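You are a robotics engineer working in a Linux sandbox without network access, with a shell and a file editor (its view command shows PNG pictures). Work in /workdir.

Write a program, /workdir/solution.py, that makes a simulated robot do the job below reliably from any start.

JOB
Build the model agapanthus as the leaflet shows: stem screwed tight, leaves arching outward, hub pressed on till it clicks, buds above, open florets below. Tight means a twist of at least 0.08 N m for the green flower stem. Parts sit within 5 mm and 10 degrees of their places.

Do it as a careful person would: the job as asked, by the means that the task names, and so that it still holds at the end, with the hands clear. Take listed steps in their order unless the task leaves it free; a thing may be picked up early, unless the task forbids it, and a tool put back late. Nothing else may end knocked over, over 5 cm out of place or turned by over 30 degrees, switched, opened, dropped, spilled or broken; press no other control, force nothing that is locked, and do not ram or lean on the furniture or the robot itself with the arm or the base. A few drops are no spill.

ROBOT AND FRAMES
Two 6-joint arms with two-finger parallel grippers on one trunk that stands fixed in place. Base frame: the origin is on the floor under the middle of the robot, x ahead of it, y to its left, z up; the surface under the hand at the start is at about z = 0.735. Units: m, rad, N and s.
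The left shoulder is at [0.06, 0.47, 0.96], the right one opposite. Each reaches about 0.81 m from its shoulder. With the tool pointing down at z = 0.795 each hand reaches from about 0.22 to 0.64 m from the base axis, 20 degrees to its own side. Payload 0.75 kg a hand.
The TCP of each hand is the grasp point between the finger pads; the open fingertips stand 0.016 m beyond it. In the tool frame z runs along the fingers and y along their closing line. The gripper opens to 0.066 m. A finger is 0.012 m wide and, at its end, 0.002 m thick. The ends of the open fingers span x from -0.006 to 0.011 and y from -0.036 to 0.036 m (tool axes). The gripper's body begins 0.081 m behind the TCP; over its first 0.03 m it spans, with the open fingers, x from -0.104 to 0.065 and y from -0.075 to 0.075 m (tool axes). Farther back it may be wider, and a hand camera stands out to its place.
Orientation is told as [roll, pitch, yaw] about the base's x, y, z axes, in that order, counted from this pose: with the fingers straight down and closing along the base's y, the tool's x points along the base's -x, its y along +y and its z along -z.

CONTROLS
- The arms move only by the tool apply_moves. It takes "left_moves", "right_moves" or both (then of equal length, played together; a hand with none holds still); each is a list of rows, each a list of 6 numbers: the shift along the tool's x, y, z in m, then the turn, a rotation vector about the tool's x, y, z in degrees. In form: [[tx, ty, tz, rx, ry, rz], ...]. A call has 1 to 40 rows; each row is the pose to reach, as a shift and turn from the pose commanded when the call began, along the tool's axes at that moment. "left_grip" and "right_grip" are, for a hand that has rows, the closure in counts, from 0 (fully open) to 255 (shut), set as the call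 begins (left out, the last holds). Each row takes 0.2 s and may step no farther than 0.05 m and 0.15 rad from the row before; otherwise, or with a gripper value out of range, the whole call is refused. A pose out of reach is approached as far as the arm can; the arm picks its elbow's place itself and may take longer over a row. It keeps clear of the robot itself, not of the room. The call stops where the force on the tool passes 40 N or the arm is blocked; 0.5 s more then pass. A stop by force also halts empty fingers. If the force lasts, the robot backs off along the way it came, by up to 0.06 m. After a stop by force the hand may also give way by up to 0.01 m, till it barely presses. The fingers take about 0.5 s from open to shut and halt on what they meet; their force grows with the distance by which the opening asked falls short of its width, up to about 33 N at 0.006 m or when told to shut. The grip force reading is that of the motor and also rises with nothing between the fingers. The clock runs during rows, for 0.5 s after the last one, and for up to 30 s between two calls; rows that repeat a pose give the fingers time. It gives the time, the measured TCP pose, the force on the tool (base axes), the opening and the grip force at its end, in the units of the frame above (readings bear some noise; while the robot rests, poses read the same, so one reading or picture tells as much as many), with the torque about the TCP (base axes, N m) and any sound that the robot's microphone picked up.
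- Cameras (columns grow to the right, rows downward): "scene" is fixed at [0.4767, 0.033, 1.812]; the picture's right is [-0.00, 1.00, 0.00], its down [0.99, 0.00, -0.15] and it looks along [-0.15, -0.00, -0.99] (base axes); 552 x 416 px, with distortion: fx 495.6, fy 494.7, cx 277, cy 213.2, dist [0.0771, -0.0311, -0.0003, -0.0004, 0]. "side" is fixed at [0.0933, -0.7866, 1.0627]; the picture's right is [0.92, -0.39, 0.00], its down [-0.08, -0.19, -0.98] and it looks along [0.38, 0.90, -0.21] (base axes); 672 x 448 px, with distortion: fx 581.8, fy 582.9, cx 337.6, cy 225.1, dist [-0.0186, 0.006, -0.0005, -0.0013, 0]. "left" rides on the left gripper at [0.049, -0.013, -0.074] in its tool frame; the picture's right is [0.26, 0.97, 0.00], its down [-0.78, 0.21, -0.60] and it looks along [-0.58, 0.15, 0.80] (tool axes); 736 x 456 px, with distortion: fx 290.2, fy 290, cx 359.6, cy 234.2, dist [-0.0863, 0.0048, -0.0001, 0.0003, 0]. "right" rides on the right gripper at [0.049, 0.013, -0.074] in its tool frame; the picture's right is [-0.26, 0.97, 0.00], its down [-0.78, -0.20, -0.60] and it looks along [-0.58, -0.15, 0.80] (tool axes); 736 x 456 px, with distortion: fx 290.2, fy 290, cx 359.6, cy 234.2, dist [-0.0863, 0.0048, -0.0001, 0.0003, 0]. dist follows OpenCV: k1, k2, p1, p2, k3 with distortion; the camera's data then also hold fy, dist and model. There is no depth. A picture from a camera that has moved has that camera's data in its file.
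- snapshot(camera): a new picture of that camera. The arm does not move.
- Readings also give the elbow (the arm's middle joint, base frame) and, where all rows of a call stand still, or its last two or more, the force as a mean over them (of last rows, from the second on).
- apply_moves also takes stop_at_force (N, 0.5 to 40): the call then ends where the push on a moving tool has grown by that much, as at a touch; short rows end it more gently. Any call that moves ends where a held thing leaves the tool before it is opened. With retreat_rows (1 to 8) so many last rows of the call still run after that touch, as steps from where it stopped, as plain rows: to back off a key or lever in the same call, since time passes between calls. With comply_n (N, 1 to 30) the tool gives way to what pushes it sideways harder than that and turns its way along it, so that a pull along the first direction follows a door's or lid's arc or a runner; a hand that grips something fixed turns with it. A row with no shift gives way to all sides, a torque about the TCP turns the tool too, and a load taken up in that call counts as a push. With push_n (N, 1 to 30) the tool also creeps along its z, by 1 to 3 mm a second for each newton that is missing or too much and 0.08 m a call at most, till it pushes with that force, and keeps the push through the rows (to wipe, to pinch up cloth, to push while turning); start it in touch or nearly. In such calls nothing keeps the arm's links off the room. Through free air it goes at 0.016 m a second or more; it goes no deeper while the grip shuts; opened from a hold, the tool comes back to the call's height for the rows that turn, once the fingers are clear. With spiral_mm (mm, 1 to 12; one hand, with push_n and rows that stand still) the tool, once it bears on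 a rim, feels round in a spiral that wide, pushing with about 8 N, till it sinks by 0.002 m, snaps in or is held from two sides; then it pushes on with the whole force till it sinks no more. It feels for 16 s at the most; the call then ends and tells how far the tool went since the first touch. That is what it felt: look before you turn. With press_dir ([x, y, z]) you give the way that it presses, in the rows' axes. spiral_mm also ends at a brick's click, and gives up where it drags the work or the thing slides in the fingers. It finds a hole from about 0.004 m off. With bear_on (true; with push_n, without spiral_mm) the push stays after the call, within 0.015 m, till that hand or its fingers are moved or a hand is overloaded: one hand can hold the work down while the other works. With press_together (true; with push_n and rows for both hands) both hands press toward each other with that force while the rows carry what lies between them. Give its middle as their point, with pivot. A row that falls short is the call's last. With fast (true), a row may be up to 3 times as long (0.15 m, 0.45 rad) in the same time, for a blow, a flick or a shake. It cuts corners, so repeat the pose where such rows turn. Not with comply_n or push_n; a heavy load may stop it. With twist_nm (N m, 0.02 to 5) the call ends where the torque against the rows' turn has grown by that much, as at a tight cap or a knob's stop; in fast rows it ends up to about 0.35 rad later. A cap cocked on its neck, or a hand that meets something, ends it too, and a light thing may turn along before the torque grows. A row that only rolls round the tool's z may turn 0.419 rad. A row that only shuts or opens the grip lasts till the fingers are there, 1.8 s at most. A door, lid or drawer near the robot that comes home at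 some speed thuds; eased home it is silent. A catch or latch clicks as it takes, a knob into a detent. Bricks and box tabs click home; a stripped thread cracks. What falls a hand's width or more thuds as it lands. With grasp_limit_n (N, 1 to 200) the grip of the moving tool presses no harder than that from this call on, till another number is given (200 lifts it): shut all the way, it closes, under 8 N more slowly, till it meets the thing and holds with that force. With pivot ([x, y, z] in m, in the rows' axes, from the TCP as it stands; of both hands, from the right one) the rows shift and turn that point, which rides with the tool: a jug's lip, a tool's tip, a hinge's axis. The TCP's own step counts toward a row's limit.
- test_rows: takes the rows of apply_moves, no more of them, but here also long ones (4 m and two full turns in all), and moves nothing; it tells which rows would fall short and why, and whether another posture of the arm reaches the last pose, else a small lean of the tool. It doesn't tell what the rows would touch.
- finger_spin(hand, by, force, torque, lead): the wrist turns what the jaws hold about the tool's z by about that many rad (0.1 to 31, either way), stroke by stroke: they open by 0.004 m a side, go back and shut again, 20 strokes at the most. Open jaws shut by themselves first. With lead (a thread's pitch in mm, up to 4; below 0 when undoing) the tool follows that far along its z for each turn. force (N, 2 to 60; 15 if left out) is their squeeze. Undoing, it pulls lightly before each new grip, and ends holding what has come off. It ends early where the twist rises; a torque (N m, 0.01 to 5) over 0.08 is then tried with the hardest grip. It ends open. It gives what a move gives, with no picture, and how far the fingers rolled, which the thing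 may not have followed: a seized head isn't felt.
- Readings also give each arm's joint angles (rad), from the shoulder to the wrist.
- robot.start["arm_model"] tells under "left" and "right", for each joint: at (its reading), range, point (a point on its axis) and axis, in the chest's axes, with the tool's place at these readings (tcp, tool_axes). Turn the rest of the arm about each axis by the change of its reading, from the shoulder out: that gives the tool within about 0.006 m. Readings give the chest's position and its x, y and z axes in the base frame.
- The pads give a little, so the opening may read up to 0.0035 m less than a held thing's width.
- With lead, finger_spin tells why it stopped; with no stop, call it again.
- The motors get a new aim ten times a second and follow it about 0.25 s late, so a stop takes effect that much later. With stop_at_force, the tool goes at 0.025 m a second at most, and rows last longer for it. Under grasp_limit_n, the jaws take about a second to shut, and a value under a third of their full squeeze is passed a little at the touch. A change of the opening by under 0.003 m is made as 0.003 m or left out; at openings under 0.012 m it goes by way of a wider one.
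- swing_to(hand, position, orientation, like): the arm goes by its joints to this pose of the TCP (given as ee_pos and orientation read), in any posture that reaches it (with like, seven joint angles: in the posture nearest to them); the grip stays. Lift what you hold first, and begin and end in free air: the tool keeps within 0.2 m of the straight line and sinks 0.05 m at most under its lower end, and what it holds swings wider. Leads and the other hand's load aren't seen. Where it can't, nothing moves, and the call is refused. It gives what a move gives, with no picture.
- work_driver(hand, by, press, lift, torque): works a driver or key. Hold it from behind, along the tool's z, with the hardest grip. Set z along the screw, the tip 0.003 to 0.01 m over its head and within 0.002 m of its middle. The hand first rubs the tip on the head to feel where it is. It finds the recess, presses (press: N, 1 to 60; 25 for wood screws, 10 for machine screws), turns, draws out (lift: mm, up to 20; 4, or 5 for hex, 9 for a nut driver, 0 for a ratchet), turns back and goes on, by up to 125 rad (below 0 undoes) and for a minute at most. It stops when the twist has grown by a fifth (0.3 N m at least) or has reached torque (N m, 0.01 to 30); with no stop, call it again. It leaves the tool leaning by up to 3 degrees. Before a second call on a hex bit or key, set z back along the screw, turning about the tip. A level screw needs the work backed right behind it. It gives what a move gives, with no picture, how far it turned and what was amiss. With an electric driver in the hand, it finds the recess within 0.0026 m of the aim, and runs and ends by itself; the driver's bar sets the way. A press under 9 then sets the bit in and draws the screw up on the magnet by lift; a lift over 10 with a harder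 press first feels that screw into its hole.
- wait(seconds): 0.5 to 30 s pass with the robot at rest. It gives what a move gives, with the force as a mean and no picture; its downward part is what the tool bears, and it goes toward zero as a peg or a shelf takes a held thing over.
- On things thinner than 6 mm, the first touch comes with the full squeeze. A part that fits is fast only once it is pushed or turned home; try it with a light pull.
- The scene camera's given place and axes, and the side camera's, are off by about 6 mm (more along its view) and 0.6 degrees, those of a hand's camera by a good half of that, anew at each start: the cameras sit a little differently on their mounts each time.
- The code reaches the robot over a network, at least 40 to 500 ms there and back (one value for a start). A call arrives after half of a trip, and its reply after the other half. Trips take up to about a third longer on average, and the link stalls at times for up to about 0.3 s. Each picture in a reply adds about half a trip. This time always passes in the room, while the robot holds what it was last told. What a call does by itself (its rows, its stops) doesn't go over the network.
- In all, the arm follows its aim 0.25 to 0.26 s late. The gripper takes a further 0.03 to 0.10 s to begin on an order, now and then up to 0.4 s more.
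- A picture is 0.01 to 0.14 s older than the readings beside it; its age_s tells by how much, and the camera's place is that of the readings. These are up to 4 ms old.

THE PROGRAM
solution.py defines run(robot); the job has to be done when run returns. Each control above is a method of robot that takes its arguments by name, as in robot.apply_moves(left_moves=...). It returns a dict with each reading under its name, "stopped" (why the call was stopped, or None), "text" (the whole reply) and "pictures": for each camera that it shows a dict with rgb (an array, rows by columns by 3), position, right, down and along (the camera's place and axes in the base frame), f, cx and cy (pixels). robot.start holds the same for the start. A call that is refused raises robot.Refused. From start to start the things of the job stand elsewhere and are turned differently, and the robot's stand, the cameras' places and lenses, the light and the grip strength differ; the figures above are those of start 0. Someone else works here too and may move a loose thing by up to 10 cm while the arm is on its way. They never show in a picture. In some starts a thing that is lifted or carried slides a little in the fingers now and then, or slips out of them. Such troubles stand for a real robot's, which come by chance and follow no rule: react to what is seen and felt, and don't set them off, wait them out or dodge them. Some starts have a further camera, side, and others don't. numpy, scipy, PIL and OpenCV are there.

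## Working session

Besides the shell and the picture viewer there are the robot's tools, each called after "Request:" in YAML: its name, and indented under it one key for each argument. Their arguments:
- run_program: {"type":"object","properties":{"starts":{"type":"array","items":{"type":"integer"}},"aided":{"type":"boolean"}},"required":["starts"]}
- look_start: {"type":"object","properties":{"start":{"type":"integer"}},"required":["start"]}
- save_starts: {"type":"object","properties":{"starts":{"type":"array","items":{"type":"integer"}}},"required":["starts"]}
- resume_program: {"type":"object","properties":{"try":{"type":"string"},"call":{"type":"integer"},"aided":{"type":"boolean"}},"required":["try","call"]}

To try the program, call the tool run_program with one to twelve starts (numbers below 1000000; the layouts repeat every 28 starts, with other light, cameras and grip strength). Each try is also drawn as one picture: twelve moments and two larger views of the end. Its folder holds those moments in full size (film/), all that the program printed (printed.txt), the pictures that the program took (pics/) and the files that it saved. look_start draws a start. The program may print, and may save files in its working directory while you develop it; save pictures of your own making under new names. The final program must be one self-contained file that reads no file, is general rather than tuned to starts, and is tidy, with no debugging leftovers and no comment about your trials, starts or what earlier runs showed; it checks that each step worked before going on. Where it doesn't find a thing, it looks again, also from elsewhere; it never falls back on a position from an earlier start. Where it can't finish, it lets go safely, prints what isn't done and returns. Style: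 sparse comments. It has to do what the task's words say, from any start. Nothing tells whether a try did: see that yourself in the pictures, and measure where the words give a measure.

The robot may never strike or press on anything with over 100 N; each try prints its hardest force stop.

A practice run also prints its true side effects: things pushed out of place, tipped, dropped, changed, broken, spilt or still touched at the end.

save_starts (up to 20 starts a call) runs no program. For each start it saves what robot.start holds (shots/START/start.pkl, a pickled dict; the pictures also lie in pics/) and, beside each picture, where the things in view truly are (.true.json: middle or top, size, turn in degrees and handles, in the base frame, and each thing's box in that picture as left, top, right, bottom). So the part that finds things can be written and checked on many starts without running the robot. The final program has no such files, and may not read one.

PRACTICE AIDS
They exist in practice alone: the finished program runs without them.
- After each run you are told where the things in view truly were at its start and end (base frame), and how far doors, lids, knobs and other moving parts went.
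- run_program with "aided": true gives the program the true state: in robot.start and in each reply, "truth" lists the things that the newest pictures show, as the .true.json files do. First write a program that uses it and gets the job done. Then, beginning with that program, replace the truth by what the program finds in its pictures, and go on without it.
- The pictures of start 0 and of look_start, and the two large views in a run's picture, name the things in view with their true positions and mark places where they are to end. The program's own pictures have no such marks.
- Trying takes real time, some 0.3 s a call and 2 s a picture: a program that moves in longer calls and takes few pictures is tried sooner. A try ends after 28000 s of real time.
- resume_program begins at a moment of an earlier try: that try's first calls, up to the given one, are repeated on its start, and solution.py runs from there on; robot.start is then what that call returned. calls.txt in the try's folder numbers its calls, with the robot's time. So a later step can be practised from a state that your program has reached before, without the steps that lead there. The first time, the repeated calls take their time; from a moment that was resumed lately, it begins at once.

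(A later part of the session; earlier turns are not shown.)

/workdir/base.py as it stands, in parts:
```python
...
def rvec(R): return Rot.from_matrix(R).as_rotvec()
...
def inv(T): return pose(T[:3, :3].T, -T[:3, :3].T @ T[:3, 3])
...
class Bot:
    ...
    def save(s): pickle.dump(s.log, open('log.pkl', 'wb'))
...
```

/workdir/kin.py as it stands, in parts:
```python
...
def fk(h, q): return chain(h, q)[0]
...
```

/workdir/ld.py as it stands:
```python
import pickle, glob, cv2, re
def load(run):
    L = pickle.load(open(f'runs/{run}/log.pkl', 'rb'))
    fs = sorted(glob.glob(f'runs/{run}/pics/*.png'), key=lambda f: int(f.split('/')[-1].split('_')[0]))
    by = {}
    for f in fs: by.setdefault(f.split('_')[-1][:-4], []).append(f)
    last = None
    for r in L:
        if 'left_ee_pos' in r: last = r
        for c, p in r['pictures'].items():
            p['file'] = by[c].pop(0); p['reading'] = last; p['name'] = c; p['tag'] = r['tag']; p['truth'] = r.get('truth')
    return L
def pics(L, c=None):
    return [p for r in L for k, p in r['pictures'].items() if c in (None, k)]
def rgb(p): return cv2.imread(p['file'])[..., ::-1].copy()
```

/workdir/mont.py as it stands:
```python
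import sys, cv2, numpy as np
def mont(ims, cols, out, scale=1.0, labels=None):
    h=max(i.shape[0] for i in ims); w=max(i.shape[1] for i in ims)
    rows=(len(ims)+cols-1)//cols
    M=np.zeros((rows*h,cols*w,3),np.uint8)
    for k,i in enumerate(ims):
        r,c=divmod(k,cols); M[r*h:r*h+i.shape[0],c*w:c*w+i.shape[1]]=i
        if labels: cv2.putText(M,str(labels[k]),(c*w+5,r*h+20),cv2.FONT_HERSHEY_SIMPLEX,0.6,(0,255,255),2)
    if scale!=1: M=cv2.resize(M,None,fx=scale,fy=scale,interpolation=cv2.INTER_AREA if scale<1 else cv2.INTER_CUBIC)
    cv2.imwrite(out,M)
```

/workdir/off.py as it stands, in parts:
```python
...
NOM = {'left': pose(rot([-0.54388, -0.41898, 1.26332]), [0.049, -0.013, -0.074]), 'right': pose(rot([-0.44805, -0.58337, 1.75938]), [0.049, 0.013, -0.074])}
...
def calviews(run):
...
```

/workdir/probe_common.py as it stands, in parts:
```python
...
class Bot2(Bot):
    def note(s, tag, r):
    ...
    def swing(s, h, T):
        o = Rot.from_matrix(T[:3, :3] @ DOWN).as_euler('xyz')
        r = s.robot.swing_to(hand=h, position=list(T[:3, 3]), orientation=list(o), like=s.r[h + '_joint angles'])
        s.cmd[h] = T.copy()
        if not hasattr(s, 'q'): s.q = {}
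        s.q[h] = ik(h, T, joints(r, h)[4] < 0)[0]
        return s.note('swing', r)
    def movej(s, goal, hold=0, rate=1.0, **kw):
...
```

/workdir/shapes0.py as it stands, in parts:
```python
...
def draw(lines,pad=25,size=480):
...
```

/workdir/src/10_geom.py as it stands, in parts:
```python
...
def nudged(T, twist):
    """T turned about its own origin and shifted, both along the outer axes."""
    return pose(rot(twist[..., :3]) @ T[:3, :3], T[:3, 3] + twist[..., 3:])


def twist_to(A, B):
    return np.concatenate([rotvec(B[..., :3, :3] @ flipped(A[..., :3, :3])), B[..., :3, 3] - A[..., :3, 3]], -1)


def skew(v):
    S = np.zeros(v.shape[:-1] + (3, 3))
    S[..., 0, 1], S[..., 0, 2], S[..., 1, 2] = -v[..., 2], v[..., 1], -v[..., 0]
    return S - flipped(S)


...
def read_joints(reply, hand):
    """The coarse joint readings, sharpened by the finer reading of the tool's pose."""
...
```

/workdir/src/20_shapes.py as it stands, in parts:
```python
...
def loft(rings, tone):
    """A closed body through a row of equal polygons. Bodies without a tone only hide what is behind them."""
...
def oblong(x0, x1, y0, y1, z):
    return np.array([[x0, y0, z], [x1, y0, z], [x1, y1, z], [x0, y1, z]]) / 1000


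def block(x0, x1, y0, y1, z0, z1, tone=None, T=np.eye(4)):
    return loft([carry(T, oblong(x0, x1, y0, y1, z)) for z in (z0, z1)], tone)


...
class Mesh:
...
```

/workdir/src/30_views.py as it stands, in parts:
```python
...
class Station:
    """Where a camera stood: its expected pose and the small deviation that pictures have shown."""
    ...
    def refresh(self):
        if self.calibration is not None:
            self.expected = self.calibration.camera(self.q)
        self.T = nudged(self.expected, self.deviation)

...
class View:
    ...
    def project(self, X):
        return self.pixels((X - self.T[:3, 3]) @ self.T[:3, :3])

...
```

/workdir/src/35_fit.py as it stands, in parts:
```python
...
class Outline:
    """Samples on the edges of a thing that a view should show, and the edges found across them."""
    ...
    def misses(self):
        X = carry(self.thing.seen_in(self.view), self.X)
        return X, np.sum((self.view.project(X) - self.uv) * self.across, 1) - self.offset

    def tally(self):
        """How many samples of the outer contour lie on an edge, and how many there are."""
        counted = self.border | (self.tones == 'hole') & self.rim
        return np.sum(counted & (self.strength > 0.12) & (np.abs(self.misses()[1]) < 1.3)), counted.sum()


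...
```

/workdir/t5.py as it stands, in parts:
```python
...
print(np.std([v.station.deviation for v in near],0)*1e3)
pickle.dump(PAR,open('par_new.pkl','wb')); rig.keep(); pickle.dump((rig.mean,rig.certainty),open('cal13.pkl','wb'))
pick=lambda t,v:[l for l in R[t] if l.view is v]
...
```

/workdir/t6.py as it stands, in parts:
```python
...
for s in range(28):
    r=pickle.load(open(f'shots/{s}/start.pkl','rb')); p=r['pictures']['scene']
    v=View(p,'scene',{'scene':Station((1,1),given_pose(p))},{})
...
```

```bash
cd /workdir; sed -n 20,24p /tmp/ps.txt | cut -c1-150; cat > plot.py <<'E'
import numpy as np, cv2
COL=[(0,0,255),(0,160,0),(255,0,0),(0,140,255),(200,0,200),(160,160,0),(0,0,0)]
def plot(series,title='',w=520,h=300,line=True):
    im=np.full((h,w,3),255,np.uint8); X=np.concatenate([s[0] for s in series]); Y=np.concatenate([s[1] for s in series])
    x0,x1,y0,y1=X.min(),X.max()+1e-9,Y.min(),Y.max()+1e-9
    f=lambda x,y:np.c_[45+(np.asarray(x)-x0)/(x1-x0)*(w-55),h-20-(np.asarray(y)-y0)/(y1-y0)*(h-40)].astype(np.int32)
    def tk(a,b):
        s=10**np.floor(np.log10((b-a)/3)); s*=1 if (b-a)/s<8 else 2 if (b-a)/s<16 else 5
        return np.arange(np.ceil(a/s),b/s)*s
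    for y in tk(y0,y1): p=f([x0,x1],[y,y]); cv2.polylines(im,[p],False,(220,220,220)); cv2.putText(im,'%g'%round(y,6),(2,int(p[0,1])+4),0,.4,(0,0,0))
    for x in tk(x0,x1): p=f([x,x],[y0,y1]); cv2.polylines(im,[p],False,(220,220,220)); cv2.putText(im,'%g'%round(x,6),(int(p[0,0])-8,h-5),0,.4,(0,0,0))
    for k,(x,y) in enumerate(series):
        p=f(x,y)
        if line: cv2.polylines(im,[p],False,COL[k%7],1,cv2.LINE_AA)
        for u in p: cv2.circle(im,(int(u[0]),int(u[1])),2,COL[k%7],-1)
    cv2.putText(im,title,(60,14),0,.5,(0,0,0)); return im
E
cat > t7.py <<'E'
from off import *
from plot import plot
ims=[]
Ls=[[r for r in pickle.load(open(f'runs/006_start{s}/log.pkl','rb')) if r['tag']=='stair'] for s in (0,6)]
for j in range(6):
    S=[]
    for L in Ls:
        for h in HANDS:
            c=np.array([r['qcmd'][h] for r in L]); q=np.array([read_joints(r,h) for r in L])
            S.append(((c[:,j]-c[0,j])*1e3,(q[:,j]-c[0,j])*1e3))
    ims.append(plot(S,f'joint {j}',560,420))
mont(ims,3,'v/a.png')
print(np.diff([r['wall'] for r in Ls[0]]).mean(),np.diff([r['wall'] for r in Ls[1]]).mean())
E
python t7.py
```

```text
root      2016  0.0  0.0      0     0 ?        I    13:50   0:00 [kdamond.0]
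USER       PID %CPU %MEM    VSZ   RSS TTY      STAT START   TIME COMMAND
0.46800309349508845 0.5411546118119184
```

View /workdir/v/a.png

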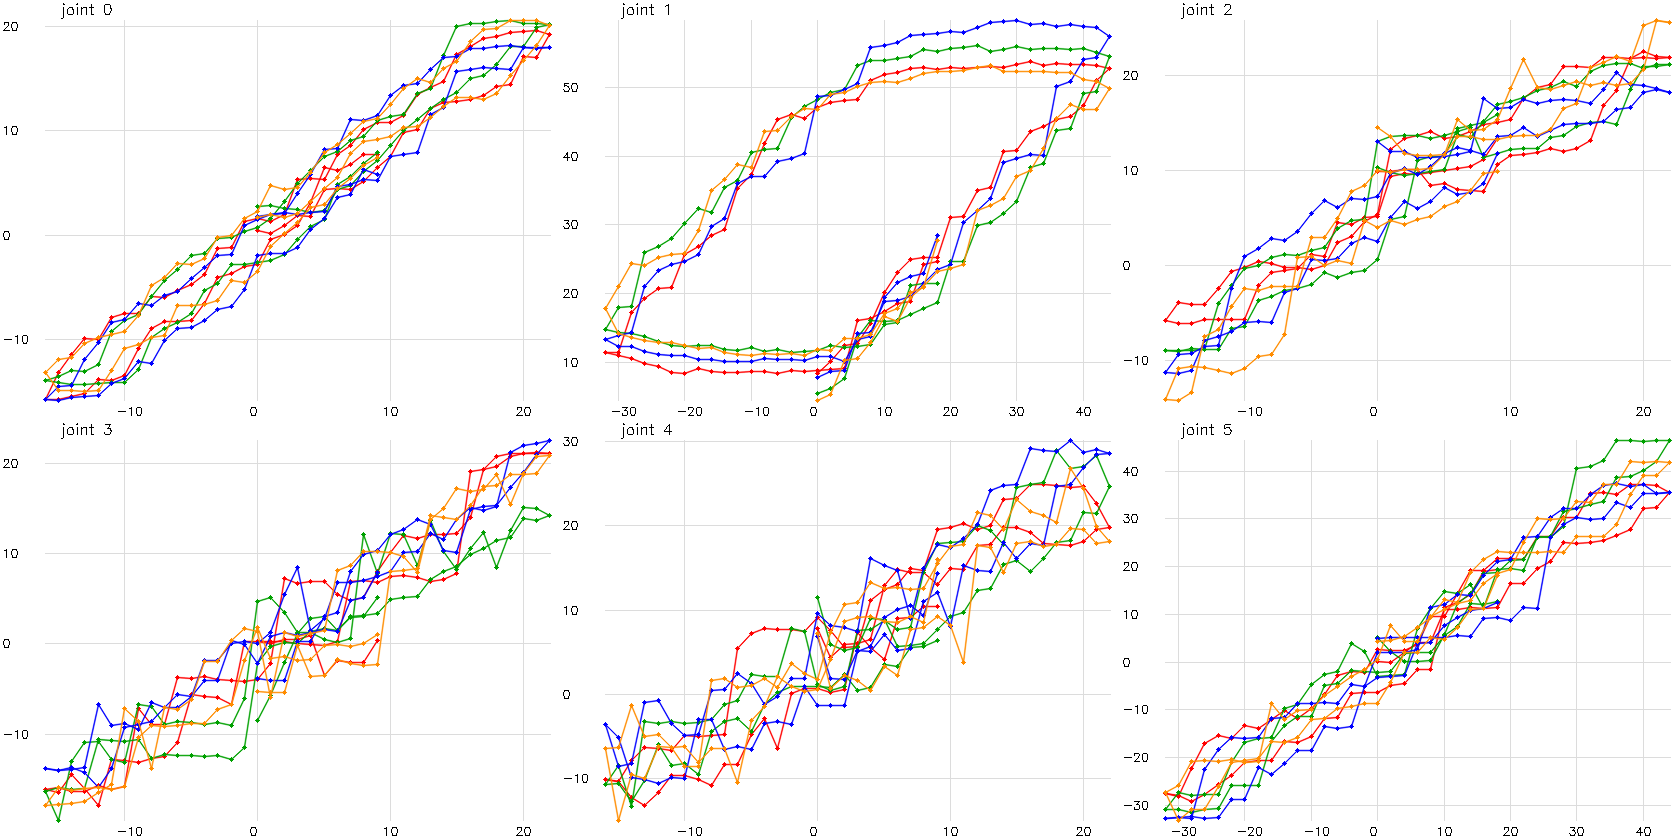

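```bash
cd /workdir; cat > p1.py <<'E'
def run(robot):
    b = Bot2(robot)
    def tag(t): b.log[-1]['tag'] = t; b.log[-1]['qcmd'] = {h: q.copy() for h, q in b.q.items()}
    try:
        q0 = np.array([0.45, 0.45, 1.1, 0.4, 0.9, 0.3])
        for h in ('left', 'right'):
            b.swing(h, fk(h, q0 * [1 if h == 'left' else 0.3, 1, 1, 1, 1, 1]))
        base = {h: q.copy() for h, q in b.q.items()}
        for k in range(8): b.note('', robot.wait(seconds=0.5)); tag('wait')
        for k in range(20): b.note('', robot.apply_moves(left_moves=[[0]*6], right_moves=[[0]*6])); tag('zero')
        for k in range(8): b.note('', robot.apply_moves(left_moves=[[0]*6])); tag('zeroleft')
        step = np.array([1, 1, 1, 1, 1, 1]) * 1e-3
        for k in range(20): b.movej({h: q + k * step*0.02 for h, q in base.items()}); tag('tiny')
        for k in range(20): b.movej({h: q + k * step for h, q in base.items()}, hold=3); tag('hold')
        for k in range(20, 32):
            b.movej({h: q + k * step for h, q in base.items()}); tag('sw')
            b.note('', robot.wait(seconds=0.5)); tag('sw')
        amp = np.array([8, 22, 8, 8, 8, 12]) * 1e-3
        for k in range(12):
            args = {}
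            for h in base:
                qs = base[h] + 0.032 + amp * (np.linspace(1, 0, 10) * (-1) ** np.arange(10))[:, None]
                D = [inv(b.cmd[h]) @ T for T in fk(h, qs)]
                args[h + '_moves'] = [list(d[:3, 3]) + list(np.degrees(rvec(d[:3, :3]))) for d in D]
                b.cmd[h] = fk(h, qs[-1]); b.q[h] = qs[-1]
            b.note('dither', robot.apply_moves(**args)); tag('dither')
        rng = np.random.default_rng(0)
        for k in range(16):
            g = {h: np.array([0.0, -0.5, 2.1, rng.uniform(-2.5, 2.5), (rng.uniform(0.12, 0.5) if k < 8 else rng.uniform(0.2, 1) * (-1) ** k), rng.uniform(-2.5, 2.5)]) for h in base}
            b.movej(g); b.log[-1]['tag'] = 'sing'
    finally:
        b.save()
E
cat base.py kin.py probe_common.py p1.py > solution.py
```

```text
(no output)
```

Request:
run_program:
  starts: [0]
  aided: true

```text
start 0: the program ran to its end; ended at 220 s after 133 calls; force stops 0; side effects: none; picture: runs/007_start0/film.png
truly, at the start (base frame, m): stone plinth middle [0.5, 0.041, 0.761], turned -113.0 degrees; strap leaf middle [0.375, -0.302, 0.786], turned -90.0 degrees; strap leaf middle [0.425, -0.302, 0.786], turned -90.0 degrees; strap leaf middle [0.475, -0.302, 0.786], turned -90.0 degrees; strap leaf middle [0.525, -0.302, 0.786], turned -90.0 degrees; purple bud middle [0.388, 0.398, 0.778], turned -88.0 degrees; purple bud middle [0.389, 0.333, 0.778], turned -88.0 degrees; purple bud middle [0.391, 0.268, 0.778], turned -88.0 degrees; purple bud middle [0.393, 0.203, 0.778], turned -88.0 degrees; purple bud middle [0.458, 0.4, 0.778], turned -88.0 degrees; purple bud middle [0.459, 0.335, 0.778], turned -88.0 degrees; open blue floret middle [0.321, 0.105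, 0.745], turned 54.0 degrees; open blue floret middle [0.264, 0.162, 0.739], turned 114.0 degrees; open blue floret middle [0.414, 0.444, 0.745], turned 82.0 degrees; open blue floret middle [0.569, 0.178, 0.745], turned -66.0 degrees; open blue floret middle [0.573, 0.242, 0.745], turned 173.0 degrees
truly, at the end (base frame, m): stone plinth middle [0.5, 0.041, 0.761], turned -113.0 degrees; strap leaf middle [0.375, -0.302, 0.786], turned -90.0 degrees; strap leaf middle [0.425, -0.302, 0.786], turned -90.0 degrees; strap leaf middle [0.475, -0.302, 0.786], turned -90.0 degrees; strap leaf middle [0.525, -0.302, 0.786], turned -90.0 degrees; purple bud middle [0.388, 0.398, 0.778], turned -88.0 degrees; purple bud middle [0.389, 0.333, 0.778], turned -88.0 degrees; purple bud middle [0.391, 0.268, 0.778], turned -88.0 degrees; purple bud middle [0.393, 0.203, 0.778], turned -88.0 degrees; purple bud middle [0.458, 0.4, 0.778], turned -88.0 degrees; purple bud middle [0.459, 0.335, 0.778], turned -88.0 degrees; open blue floret middle [0.321, 0.105, 0.745], turned 54.0 degrees; open blue floret middle [0.264, 0.162, 0.739], turned 114.0 degrees; open blue floret middle [0.414, 0.444, 0.745], turned 82.0 degrees; open blue floret middle [0.569, 0.178, 0.745], turned -66.0 degrees; open blue floret middle [0.573, 0.242, 0.745], turned 173.0 degrees
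SHORT 128 row 16 (row 16: the arm can't take that pose from this posture; short by 0.01 m and 0.105 rad)
SHORT 130 row 8 (row 8: the arm can't take that pose from this posture; short by 0.017 m and 0.087 rad)
SHORT 131 row 1 (row 1: the arm can't take that pose from this posture; short by 0.018 m and 0.122 rad)
SHORT 134 row 17 (row 17: joint 6 at its end (1 is at the shoulder); short by 0.007 m and 0.052 rad)
```

```bash
cd /workdir; cat > t7.py <<'E'
from off import *
from plot import plot
ims=[]
A=pickle.load(open(f'runs/007_start0/log.pkl','rb'))
L=[r for r in A if 'qcmd' in r and r['tag']!='sing']
for j in range(6):
    S=[]
    for h in HANDS:
        c=np.array([r['qcmd'][h] for r in L]); q=np.array([read_joints(r,h) for r in L])
        S.append((np.arange(len(L)),(q[:,j]-c[:,j])*1e3))
    ims.append(plot(S,f'joint {j}',560,300))
for j in range(3):
    ims.append(plot([(np.arange(len(L)),np.array([r[h+'_ee_pos'][j]-r['cmd'][h][j,3] for r in L])*1e3) for h in HANDS],'xyz'[j],560,300))
mont(ims,3,'v/a.png')
print([(k,r['tag']) for k,r in enumerate(L) if k==0 or L[k-1]['tag']!=r['tag']])
for r in A:
    if r['tag']=='sing': print(r['qcmd']['left'][3:],(read_joints(r,'left')-r['qcmd']['left']).round(3),(read_joints(r,'right')-r['qcmd']['right']).round(3),r['t'])
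E
python t7.py
```

```text
[(0, 'wait'), (8, 'zero'), (28, 'zeroleft'), (36, 'tiny'), (56, 'hold'), (76, 'sw'), (100, 'dither')]
[ 0.6848  0.2225 -2.2951] [ 0.011  0.02   0.    -0.044  0.004  0.047] [ 0.005  0.028 -0.001  0.017  0.007 -0.011] 135.0
[0.5332 0.3972 0.2181] [ 0.002  0.016  0.007  0.001 -0.004 -0.014] [ 0.009  0.021  0.005 -0.002 -0.011 -0.01 ] 139.2
[1.787  0.1328 1.1483] [ 0.009  0.015  0.008  0.046 -0.011 -0.045] [ 0.007  0.02   0.005  0.008  0.006 -0.005] 143.3
[-1.0014  0.2806 -2.3584] [ 0.006  0.013  0.009 -0.021  0.003  0.031] [ 0.01   0.017  0.006  0.004  0.016 -0.006] 153.5
[0.5769 0.2658 2.486 ] [ 0.003  0.012  0.009 -0.005 -0.     0.003] [ 0.008  0.015  0.008  0.036 -0.005 -0.042] 164.0
[ 0.9422  0.2678 -1.8245] [ 0.01   0.011  0.009 -0.053 -0.006  0.062] [ 0.004  0.014  0.007  0.012 -0.003 -0.004] 170.4
[-0.0708  0.458   2.1702] [ 0.001  0.011  0.009  0.005 -0.    -0.001] [ 0.008  0.013  0.007 -0.017  0.01   0.025] 175.7
[ 0.4715  0.2484 -0.5419] [ 0.007  0.01   0.009 -0.021  0.003  0.018] [ 0.006  0.013  0.007  0.04  -0.002 -0.05 ] 182.3
[-2.0799  0.8661  1.4355] [ 0.009  0.009  0.009  0.019  0.    -0.015] [0.009 0.011 0.007 0.008 0.003 0.013] 192.4
[-0.8194 -0.3202 -0.2483] [ 0.014  0.008  0.008 -0.534  0.35   0.656] [ 0.009  0.01   0.008 -1.123  0.399  0.266] 196.1
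[-0.4772  0.3588 -2.0462] [ 0.007  0.008  0.01  -0.04   0.313  0.186] [ 0.003  0.01   0.009 -0.381  0.271 -0.555] 200.2
[-1.5024 -0.9537 -0.6744] [ 0.023  0.008  0.01   1.241  1.006 -1.287] [ 0.002  0.01   0.009  2.863  1.269 -3.214] 202.7
[-0.2981  0.9637 -0.0005] [ 0.019  0.008  0.01   0.012 -0.917 -1.929] [ 0.001  0.01   0.009  1.355 -0.179 -3.561] 203.7
[ 2.2447 -0.568   1.2886] [ 0.015  0.007  0.012 -0.786  1.138 -0.977] [ 0.002  0.01   0.01   0.795  2.41  -3.009] 210.3
[-0.4267  0.7876  1.0557] [ 0.02   0.006  0.012  1.598 -0.578 -3.474] [ 0.004  0.008  0.01  -1.677  1.08  -0.763] 215.5
[ 2.1371 -0.9743 -2.4265] [ 0.019  0.006  0.007 -0.758  1.968 -0.626] [ 0.003  0.008  0.012 -0.465  1.947 -1.729] 219.6
```

View /workdir/v/a.png

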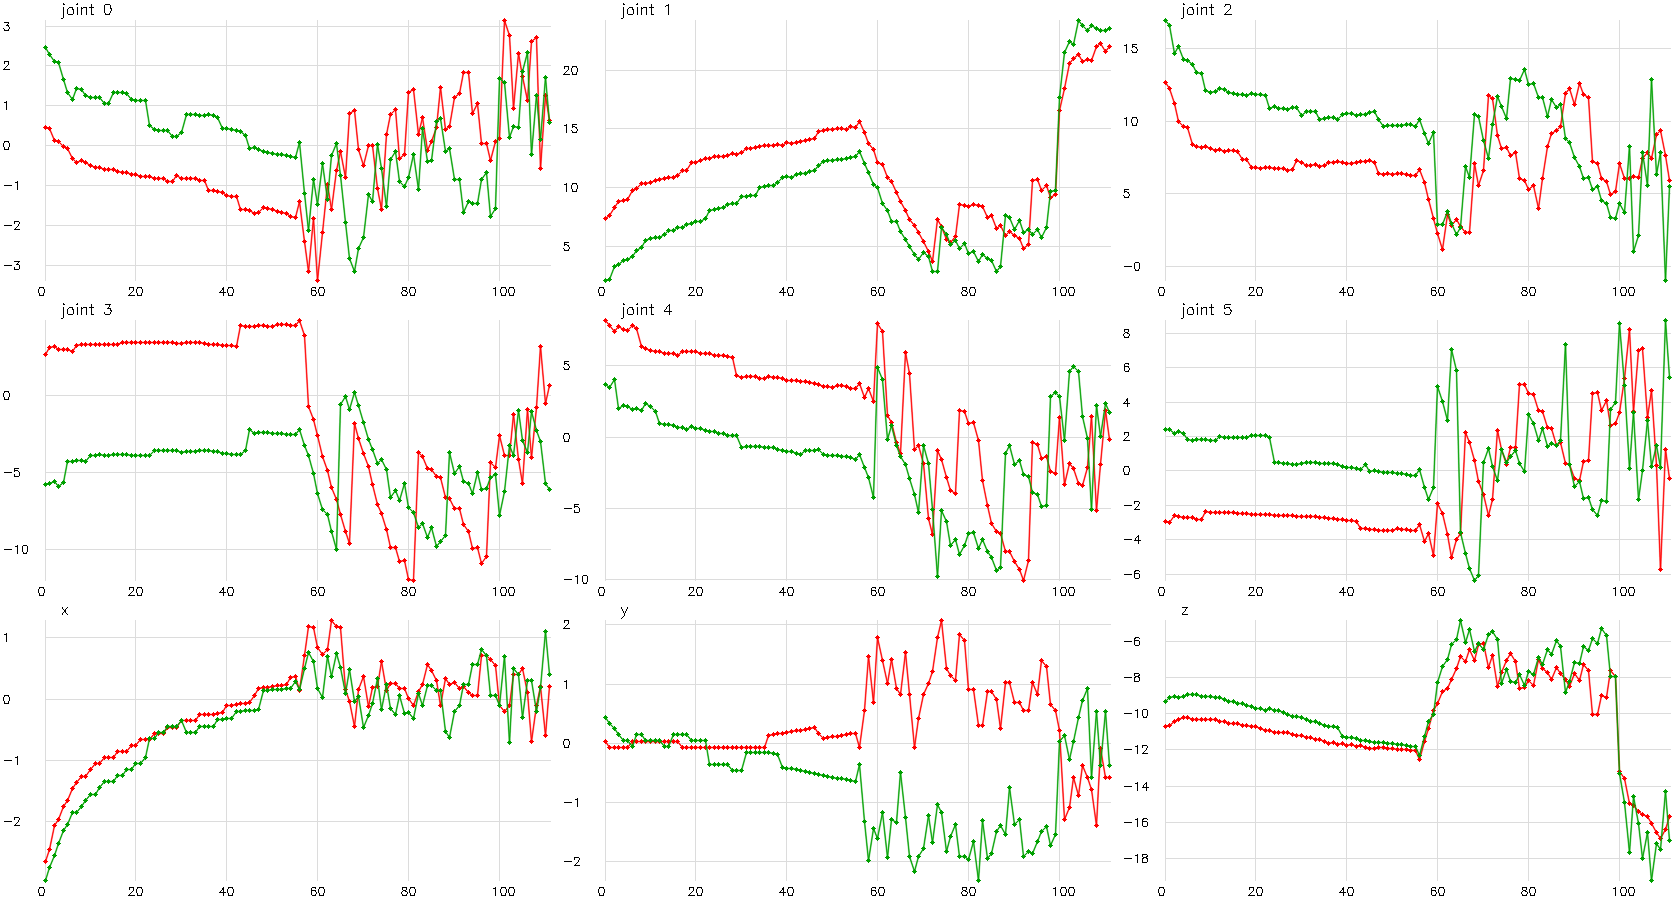

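```bash
cd /workdir
cat > t8.py <<'E'
from shapes0 import *
L2,rig2,V2,_=calviews('005_start13')
J=[v for v in V2 if v.tag.endswith('jaws')]; G=[v for v in V2 if v.tag.endswith('gripper')]
print([(v.name,v.openings) for v in J+G])
ims=[]
for v in J[:1]+J[2:3]+J[-3:-2]+G[:3]:
    im=(255*(v.rgb[...,::-1]/255.)**0.5).astype(np.uint8)
    ims.append(im)
mont(ims,2,'v/a.png')
E
python t8.py
```

```text
[('right', {'left': 0.0659, 'right': 0.0}), ('right', {'left': 0.0659, 'right': 0.0141}), ('right', {'left': 0.0659, 'right': 0.03}), ('right', {'left': 0.0659, 'right': 0.0481}), ('right', {'left': 0.0659, 'right': 0.0659}), ('left', {'left': 0.0, 'right': 0.0659}), ('left', {'left': 0.0141, 'right': 0.0659}), ('left', {'left': 0.03, 'right': 0.0659}), ('left', {'left': 0.0481, 'right': 0.0659}), ('left', {'left': 0.0659, 'right': 0.0659}), ('right', {'left': 0.0659, 'right': 0.0659}), ('right', {'left': 0.0659, 'right': 0.0659}), ('right', {'left': 0.0659, 'right': 0.0659}), ('right', {'left': 0.0659, 'right': 0.0659}), ('right', {'left': 0.0659, 'right': 0.0659}), ('right', {'left': 0.0659, 'right': 0.0659}), ('right', {'left': 0.0659, 'right': 0.0659}), ('right', {'left': 0.0659, 'right': 0.0659}), ('right', {'left': 0.0659, 'right': 0.0659}), ('right', {'left': 0.0659, 'right': 0.0659}), ('right', {'left': 0.0659, 'right': 0.0659}), ('right', {'left': 0.0659, 'right': 0.0659}), ('right', {'left': 0.0659, 'right': 0.0659}), ('right', {'left': 0.0659, 'right': 0.0659}), ('right', {'left': 0.0659, 'right': 0.0659}), ('right', {'left': 0.0659, 'right': 0.0659}), ('right', {'left': 0.0659, 'right': 0.0659}), ('right', {'left': 0.0659, 'right': 0.0659}), ('right', {'left': 0.0659, 'right': 0.0659}), ('right', {'left': 0.0659, 'right': 0.0659}), ('right', {'left': 0.0659, 'right':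 0.0659}), ('right', {'left': 0.0659, 'right': 0.0659}), ('right', {'left': 0.0659, 'right': 0.0659}), ('right', {'left': 0.0659, 'right': 0.0659}), ('right', {'left': 0.0659, 'right': 0.0659}), ('right', {'left': 0.0659, 'right': 0.0659}), ('right', {'left': 0.0659, 'right': 0.0659}), ('right', {'left': 0.0659, 'right': 0.0659}), ('right', {'left': 0.0659, 'right': 0.0659}), ('right', {'left': 0.0659, 'right': 0.0659}), ('right', {'left': 0.0659, 'right': 0.0659}), ('right', {'left': 0.0659, 'right': 0.0659}), ('right', {'left': 0.0659, 'right': 0.0659}), ('right', {'left': 0.0659, 'right': 0.0659}), ('right', {'left': 0.0659, 'right': 0.0659}), ('right', {'left': 0.0659, 'right': 0.0659})]
```

View /workdir/v/a.png

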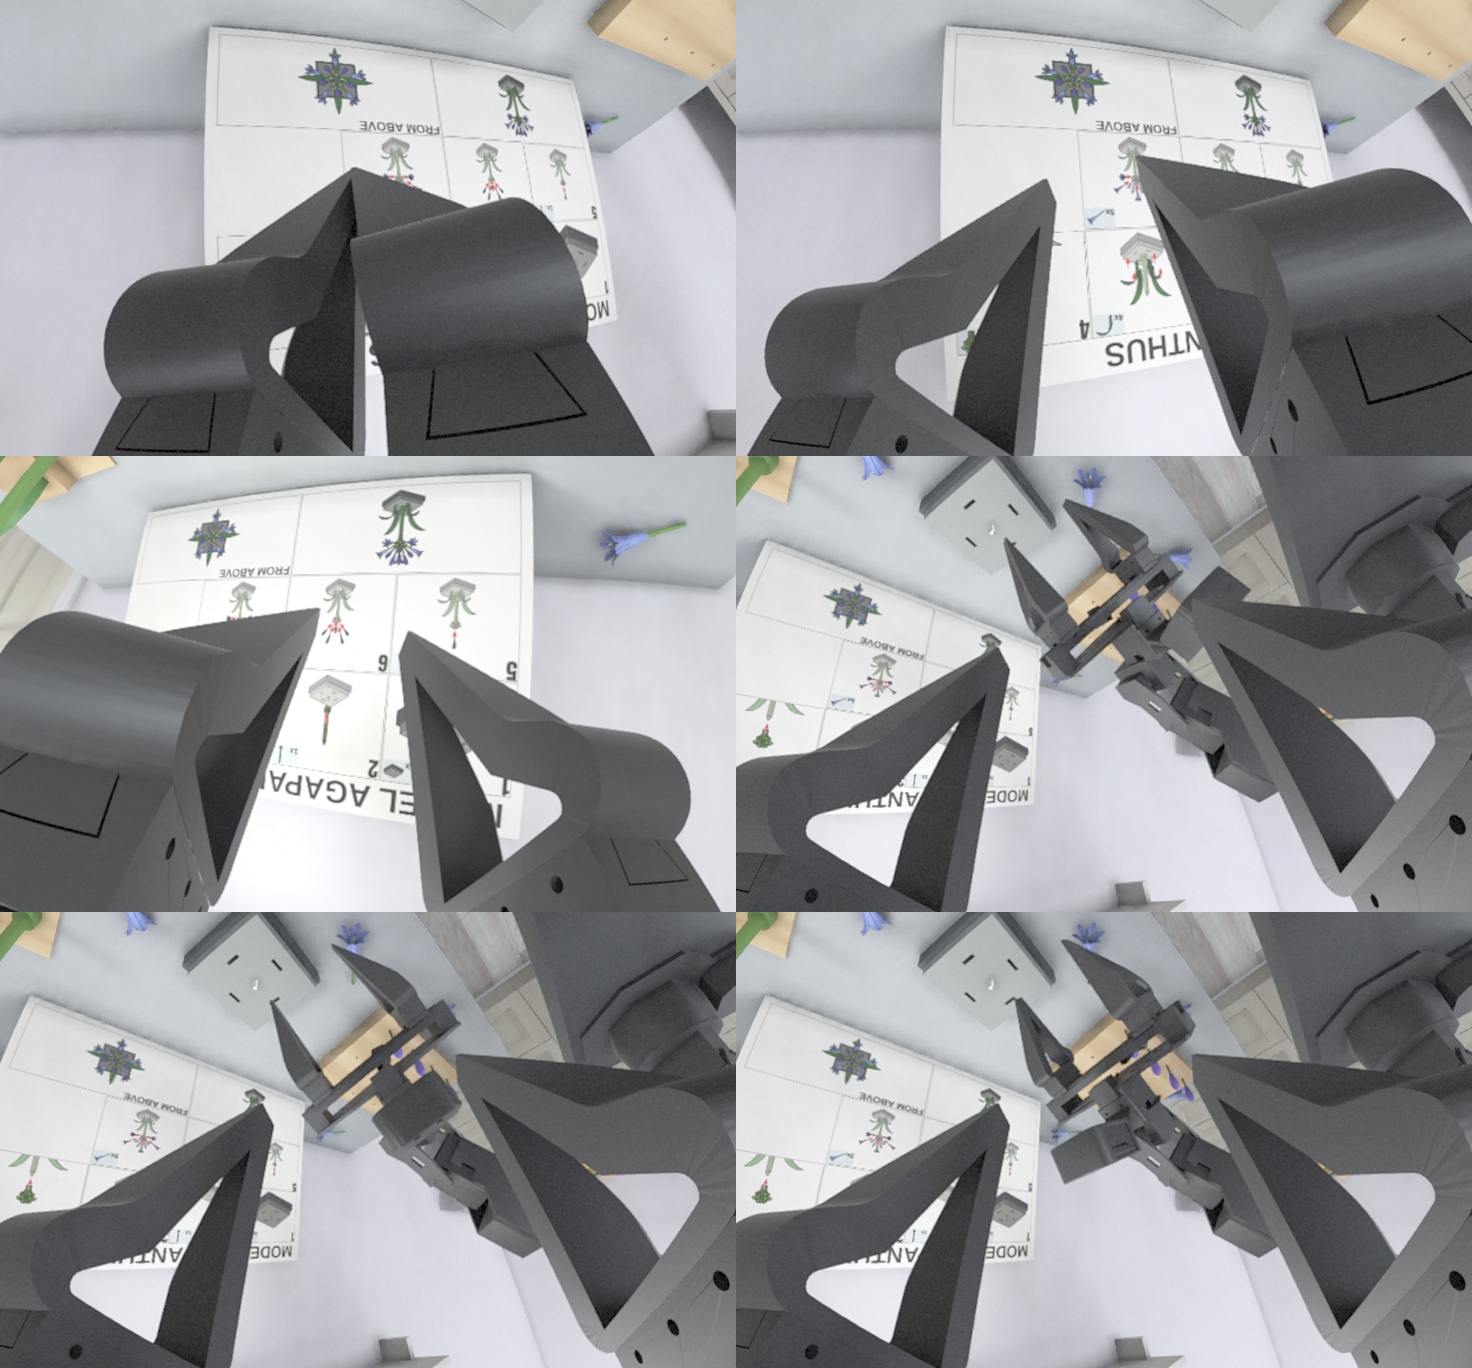

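```bash
cd /workdir; cat > sfit.py <<'E'
from shapes0 import *
class Item:
    holder=None
    def __init__(s,g,view,arg=None,base=np.eye(4)): s.g,s.view,s.arg,s.base=g,view,arg,base
    def seen_in(s,v): return s.base@s.g['T']
def shapefit(items,build,p,prior,reaches,blockers=lambda it:[]):
    p=np.array(p,float); groups=list({id(i.g):i.g for i in items}.values()); n=len(p)
    for k,g in enumerate(groups): g.setdefault('T0',g['T']); g['k']=n+6*k
    for reach in reaches:
        N=n+6*len(groups); H=np.zeros((N,N)); gg=np.zeros(N); H[range(n),range(n)]=prior; cache={}; lines=[]
        for g in groups:
            i=g['k']+np.arange(6); W=g['W'] if 'W' in g else np.diag(np.array(g['s'])**-2.); H[np.ix_(i,i)]=W; gg[i]=W@twist_to(g['T0'],g['T'])
        for it in items:
            if it.arg not in cache:
                m=build(p,it.arg); tri=m.triangles; dT=[(build(p+e*1e-2,it.arg).triangles-tri)/1e-2 for e in np.eye(n)]
                cache[it.arg]=m,tri.reshape(-1,3),np.roll(tri,-1,1).reshape(-1,3)-tri.reshape(-1,3),np.array([d.reshape(-1,3) for d in dT]),np.array([np.roll(d,-1,1).reshape(-1,3) for d in dT])
            it.mesh,A,D,dA,dB=cache[it.arg]
            l=Outline(it,it.view,[(it.mesh,it.seen_in(None))]+blockers(it),reach,reach<=3); lines.append(l)
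            if len(l.X)<5: continue
            s=np.clip(np.einsum('nmk,mk->nm',l.X[:,None]-A,D)/(D*D).sum(1),0,1); e=norm(l.X[:,None]-A-s[...,None]*D,axis=2).argmin(1); s=s[np.arange(len(e)),e][:,None]
            X,m=l.misses(); uv=l.view.project(X); pull=np.stack([np.sum((l.view.project(X+1e-5*a)-uv)*l.across,1) for a in np.eye(3)],1)/1e-5
            T=it.seen_in(None); B=it.base[:3,:3]
            J=np.c_[np.einsum('pnk,nk->np',dA[:,e]*(1-s)+dB[:,e]*s,pull@T[:3,:3]),np.cross(X-T[:3,3],pull)@B,pull@B]; at=np.r_[:n,it.g['k']:it.g['k']+6]
            w=l.weight/(1+(m/(0.3*reach))**2)*getattr(it,'w',1)*(l.border if getattr(it,'only',0) else 1); H[np.ix_(at,at)]+=J.T@(J*w[:,None]); gg[at]+=J.T@(m*w)
        d=-np.linalg.solve(H,gg); p+=d[:n]
        for g in groups: g['T']=nudged(g['T'],d[g['k']:g['k']+6])
    return p,lines
E
cat > t8.py <<'E'
from sfit import *
L2,rig,V2,_=calviews('005_start13')
for h,e in zip(HANDS,pickle.load(open('cal13.pkl','rb'))[0].reshape(2,18)): rig.arms[h].set(e)
for v in V2:
    for s in v.stations.values(): s.deviation*=0; s.refresh()
def build(p,o):
    return Mesh(*[loft([(oblong(*r)+EY*o/2)*[1,s,1] for r in (p[:5],np.r_[p[5:9],-33])],'black') for s in(1,-1)],
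      *[loft([(oblong(*r)+EY*o/2)*[1,s,1] for r in ((-21,20,4,24,-31),(-24,23,4.5,29,-37),(-28,27,5,30,-47),(-24,24,6,31,-75))],None) for s in(1,-1)])
def W(h):
    J=np.block([[np.eye(3),np.zeros((3,3))],[-skew(NOM[h][:3,3]),np.eye(3)]]); return J.T@np.diag(np.repeat([.006,.003],3)**-2.)@J
items=[]
def init(v,h):
    m=build(np.array(P0),v.openings[h]); g=cv2.cvtColor(v.rgb,cv2.COLOR_RGB2GRAY)
    return np.eye(4)
P0=[-1,7,0,2,15.5,-21,19,4.3,24]
for h in HANDS:
    g=dict(T=np.eye(4),W=W(h),n=(13,h)); g['T']=NOM[h]@inv(rig.arms[h].mount); g['T0']=np.eye(4); print(h,twist_to(np.eye(4),g['T'])*1e3)
    for v in V2:
        if v.tag.endswith('jaws') and v.name==h: items.append(Item(g,v,v.openings[h],v.T@inv(NOM[h])))
for s in range(28):
    r=pickle.load(open(f'shots/{s}/start.pkl','rb'))
    for h in HANDS:
        p=r['pictures'][h]; v=View(p,h,{h:Station((1,1),NOM[h])},{})
        items.append(Item(dict(T=np.eye(4),W=W(h),n=(s,h)),v,0.0659))
g=dict(T=np.eye(4),s=[.01]*3+[.003]*3,n='other')
for v in V2:
    if v.tag.endswith('gripper'): items.append(Item(g,v,0.0659,v.stations['left'].tool))
for i in items: i.only=1
p,lines=shapefit(items,build,P0,1e6,(40,30,20,12,8))
p,lines=shapefit(items,build,p,1,(8,5,5,3,3,2,2))
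print(p)
D=[]
for it,l in zip(items,lines):
    a=l.tally(); d=twist_to(np.eye(4),it.g['T'])*1e3
    if it.g['n'][0] in (0,6,13): print(it.g['n'],d.round(1),a)
    if it.g['n']!='other': D.append(np.r_[d,a[0]/a[1]])
D=np.array(D)[10:]; print(np.median(D,0),D.std(0),np.sort(D[:,6]),twist_to(np.eye(4),g['T'])*1e3)
for s in (0,6,13):
    mean=pickle.load(open(f'runs/004_start{s}/cal.pkl','rb'))[0].reshape(2,18)
    for h,e in zip(HANDS,mean): print(s,h,(twist_to(np.eye(4),NOM[h]@inv(nudged(NOM[h],e[12:])))*1e3).round(1))
o=np.argsort(D[:,6])+10
mont([draw([lines[k]]) for k in (1,7,10,o[0],o[1],o[2],70,75)],4,'v/a.png')
E
python t8.py
```

```text
left [ 6.7614 -1.0155  0.5108  4.1943 -1.5842  0.7216]
right [ 0.4889  5.1065  0.5114  3.6616  0.7889 -0.7971]
[  0.2327  10.1824  -0.0863   1.5553  15.1656 -17.5478  19.5446   4.9156  23.3281]
(13, 'left') [ 9.7 -3.8  0.8  2.6 -1.4  0.9] (np.int64(30), np.int64(99))
(13, 'left') [ 9.7 -3.8  0.8  2.6 -1.4  0.9] (np.int64(226), np.int64(231))
(13, 'left') [ 9.7 -3.8  0.8  2.6 -1.4  0.9] (np.int64(235), np.int64(243))
(13, 'left') [ 9.7 -3.8  0.8  2.6 -1.4  0.9] (np.int64(236), np.int64(244))
(13, 'left') [ 9.7 -3.8  0.8  2.6 -1.4  0.9] (np.int64(238), np.int64(245))
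(13, 'right') [-1.6  3.1  0.   1.9  1.1 -0.5] (np.int64(14), np.int64(102))
(13, 'right') [-1.6  3.1  0.   1.9  1.1 -0.5] (np.int64(237), np.int64(237))
(13, 'right') [-1.6  3.1  0.   1.9  1.1 -0.5] (np.int64(245), np.int64(249))
(13, 'right') [-1.6  3.1  0.   1.9  1.1 -0.5] (np.int64(247), np.int64(251))
(13, 'right') [-1.6  3.1  0.   1.9  1.1 -0.5] (np.int64(247), np.int64(249))
(0, 'left') [ 2.5 -4.8 -3.8  4.9 -1.7 -6.9] (np.int64(247), np.int64(271))
(0, 'right') [-4.4 -0.4 -1.4 -0.3 -2.5  4.9] (np.int64(225), np.int64(230))
(6, 'left') [ 4.9 -0.6 -4.5  0.4  1.4 -0.2] (np.int64(238), np.int64(245))
(6, 'right') [-4.3  3.5 -2.6  3.3 -0.9 -1. ] (np.int64(243), np.int64(251))
(13, 'left') [ 9.  -2.2  0.5  2.6 -1.4  1. ] (np.int64(242), np.int64(245))
(13, 'right') [-2.   3.  -0.1  2.   1.1 -0.4] (np.int64(248), np.int64(249))
[ 1.0653 -0.3247 -0.0135  0.179  -0.1034 -0.0771  0.9793] [4.1963 3.3599 3.287  2.8935 1.9469 3.4175 0.0323] [0.8312 0.896  0.9106 0.9114 0.9163 0.9185 0.9261 0.9306 0.9328 0.9377 0.9387 0.9395 0.9514 0.9542 0.957  0.9595 0.9627 0.9664 0.9681 0.9714 0.9727 0.9734 0.9738 0.9752 0.9781 0.9783 0.9786 0.9793
 0.9794 0.9796 0.9801 0.9834 0.9844 0.9865 0.9868 0.9872 0.9875 0.9876 0.9878 0.988  0.991  0.9915 0.9916 0.9916 0.9919 0.992  0.992  0.992  0.9924 0.9957 0.9957 0.996  0.996  0.9961 1.     1.    ] [ 0.387   2.7271 -3.3502 -1.6798  0.0027  0.507 ]
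0 left [-0.4 -3.6 -0.3  6.5 -1.9 -6.9]
0 right [-4.1  1.2  1.8  1.4 -2.9  5. ]
6 left [ 1.6  1.  -0.6  2.2  1.1 -0.7]
6 right [-0.8  4.6 -0.   5.  -1.4 -0.8]
13 left [ 6.6 -0.8  0.5  4.2 -1.7  1.1]
13 right [ 0.1  5.1  0.5  3.6  0.7 -0.5]
```

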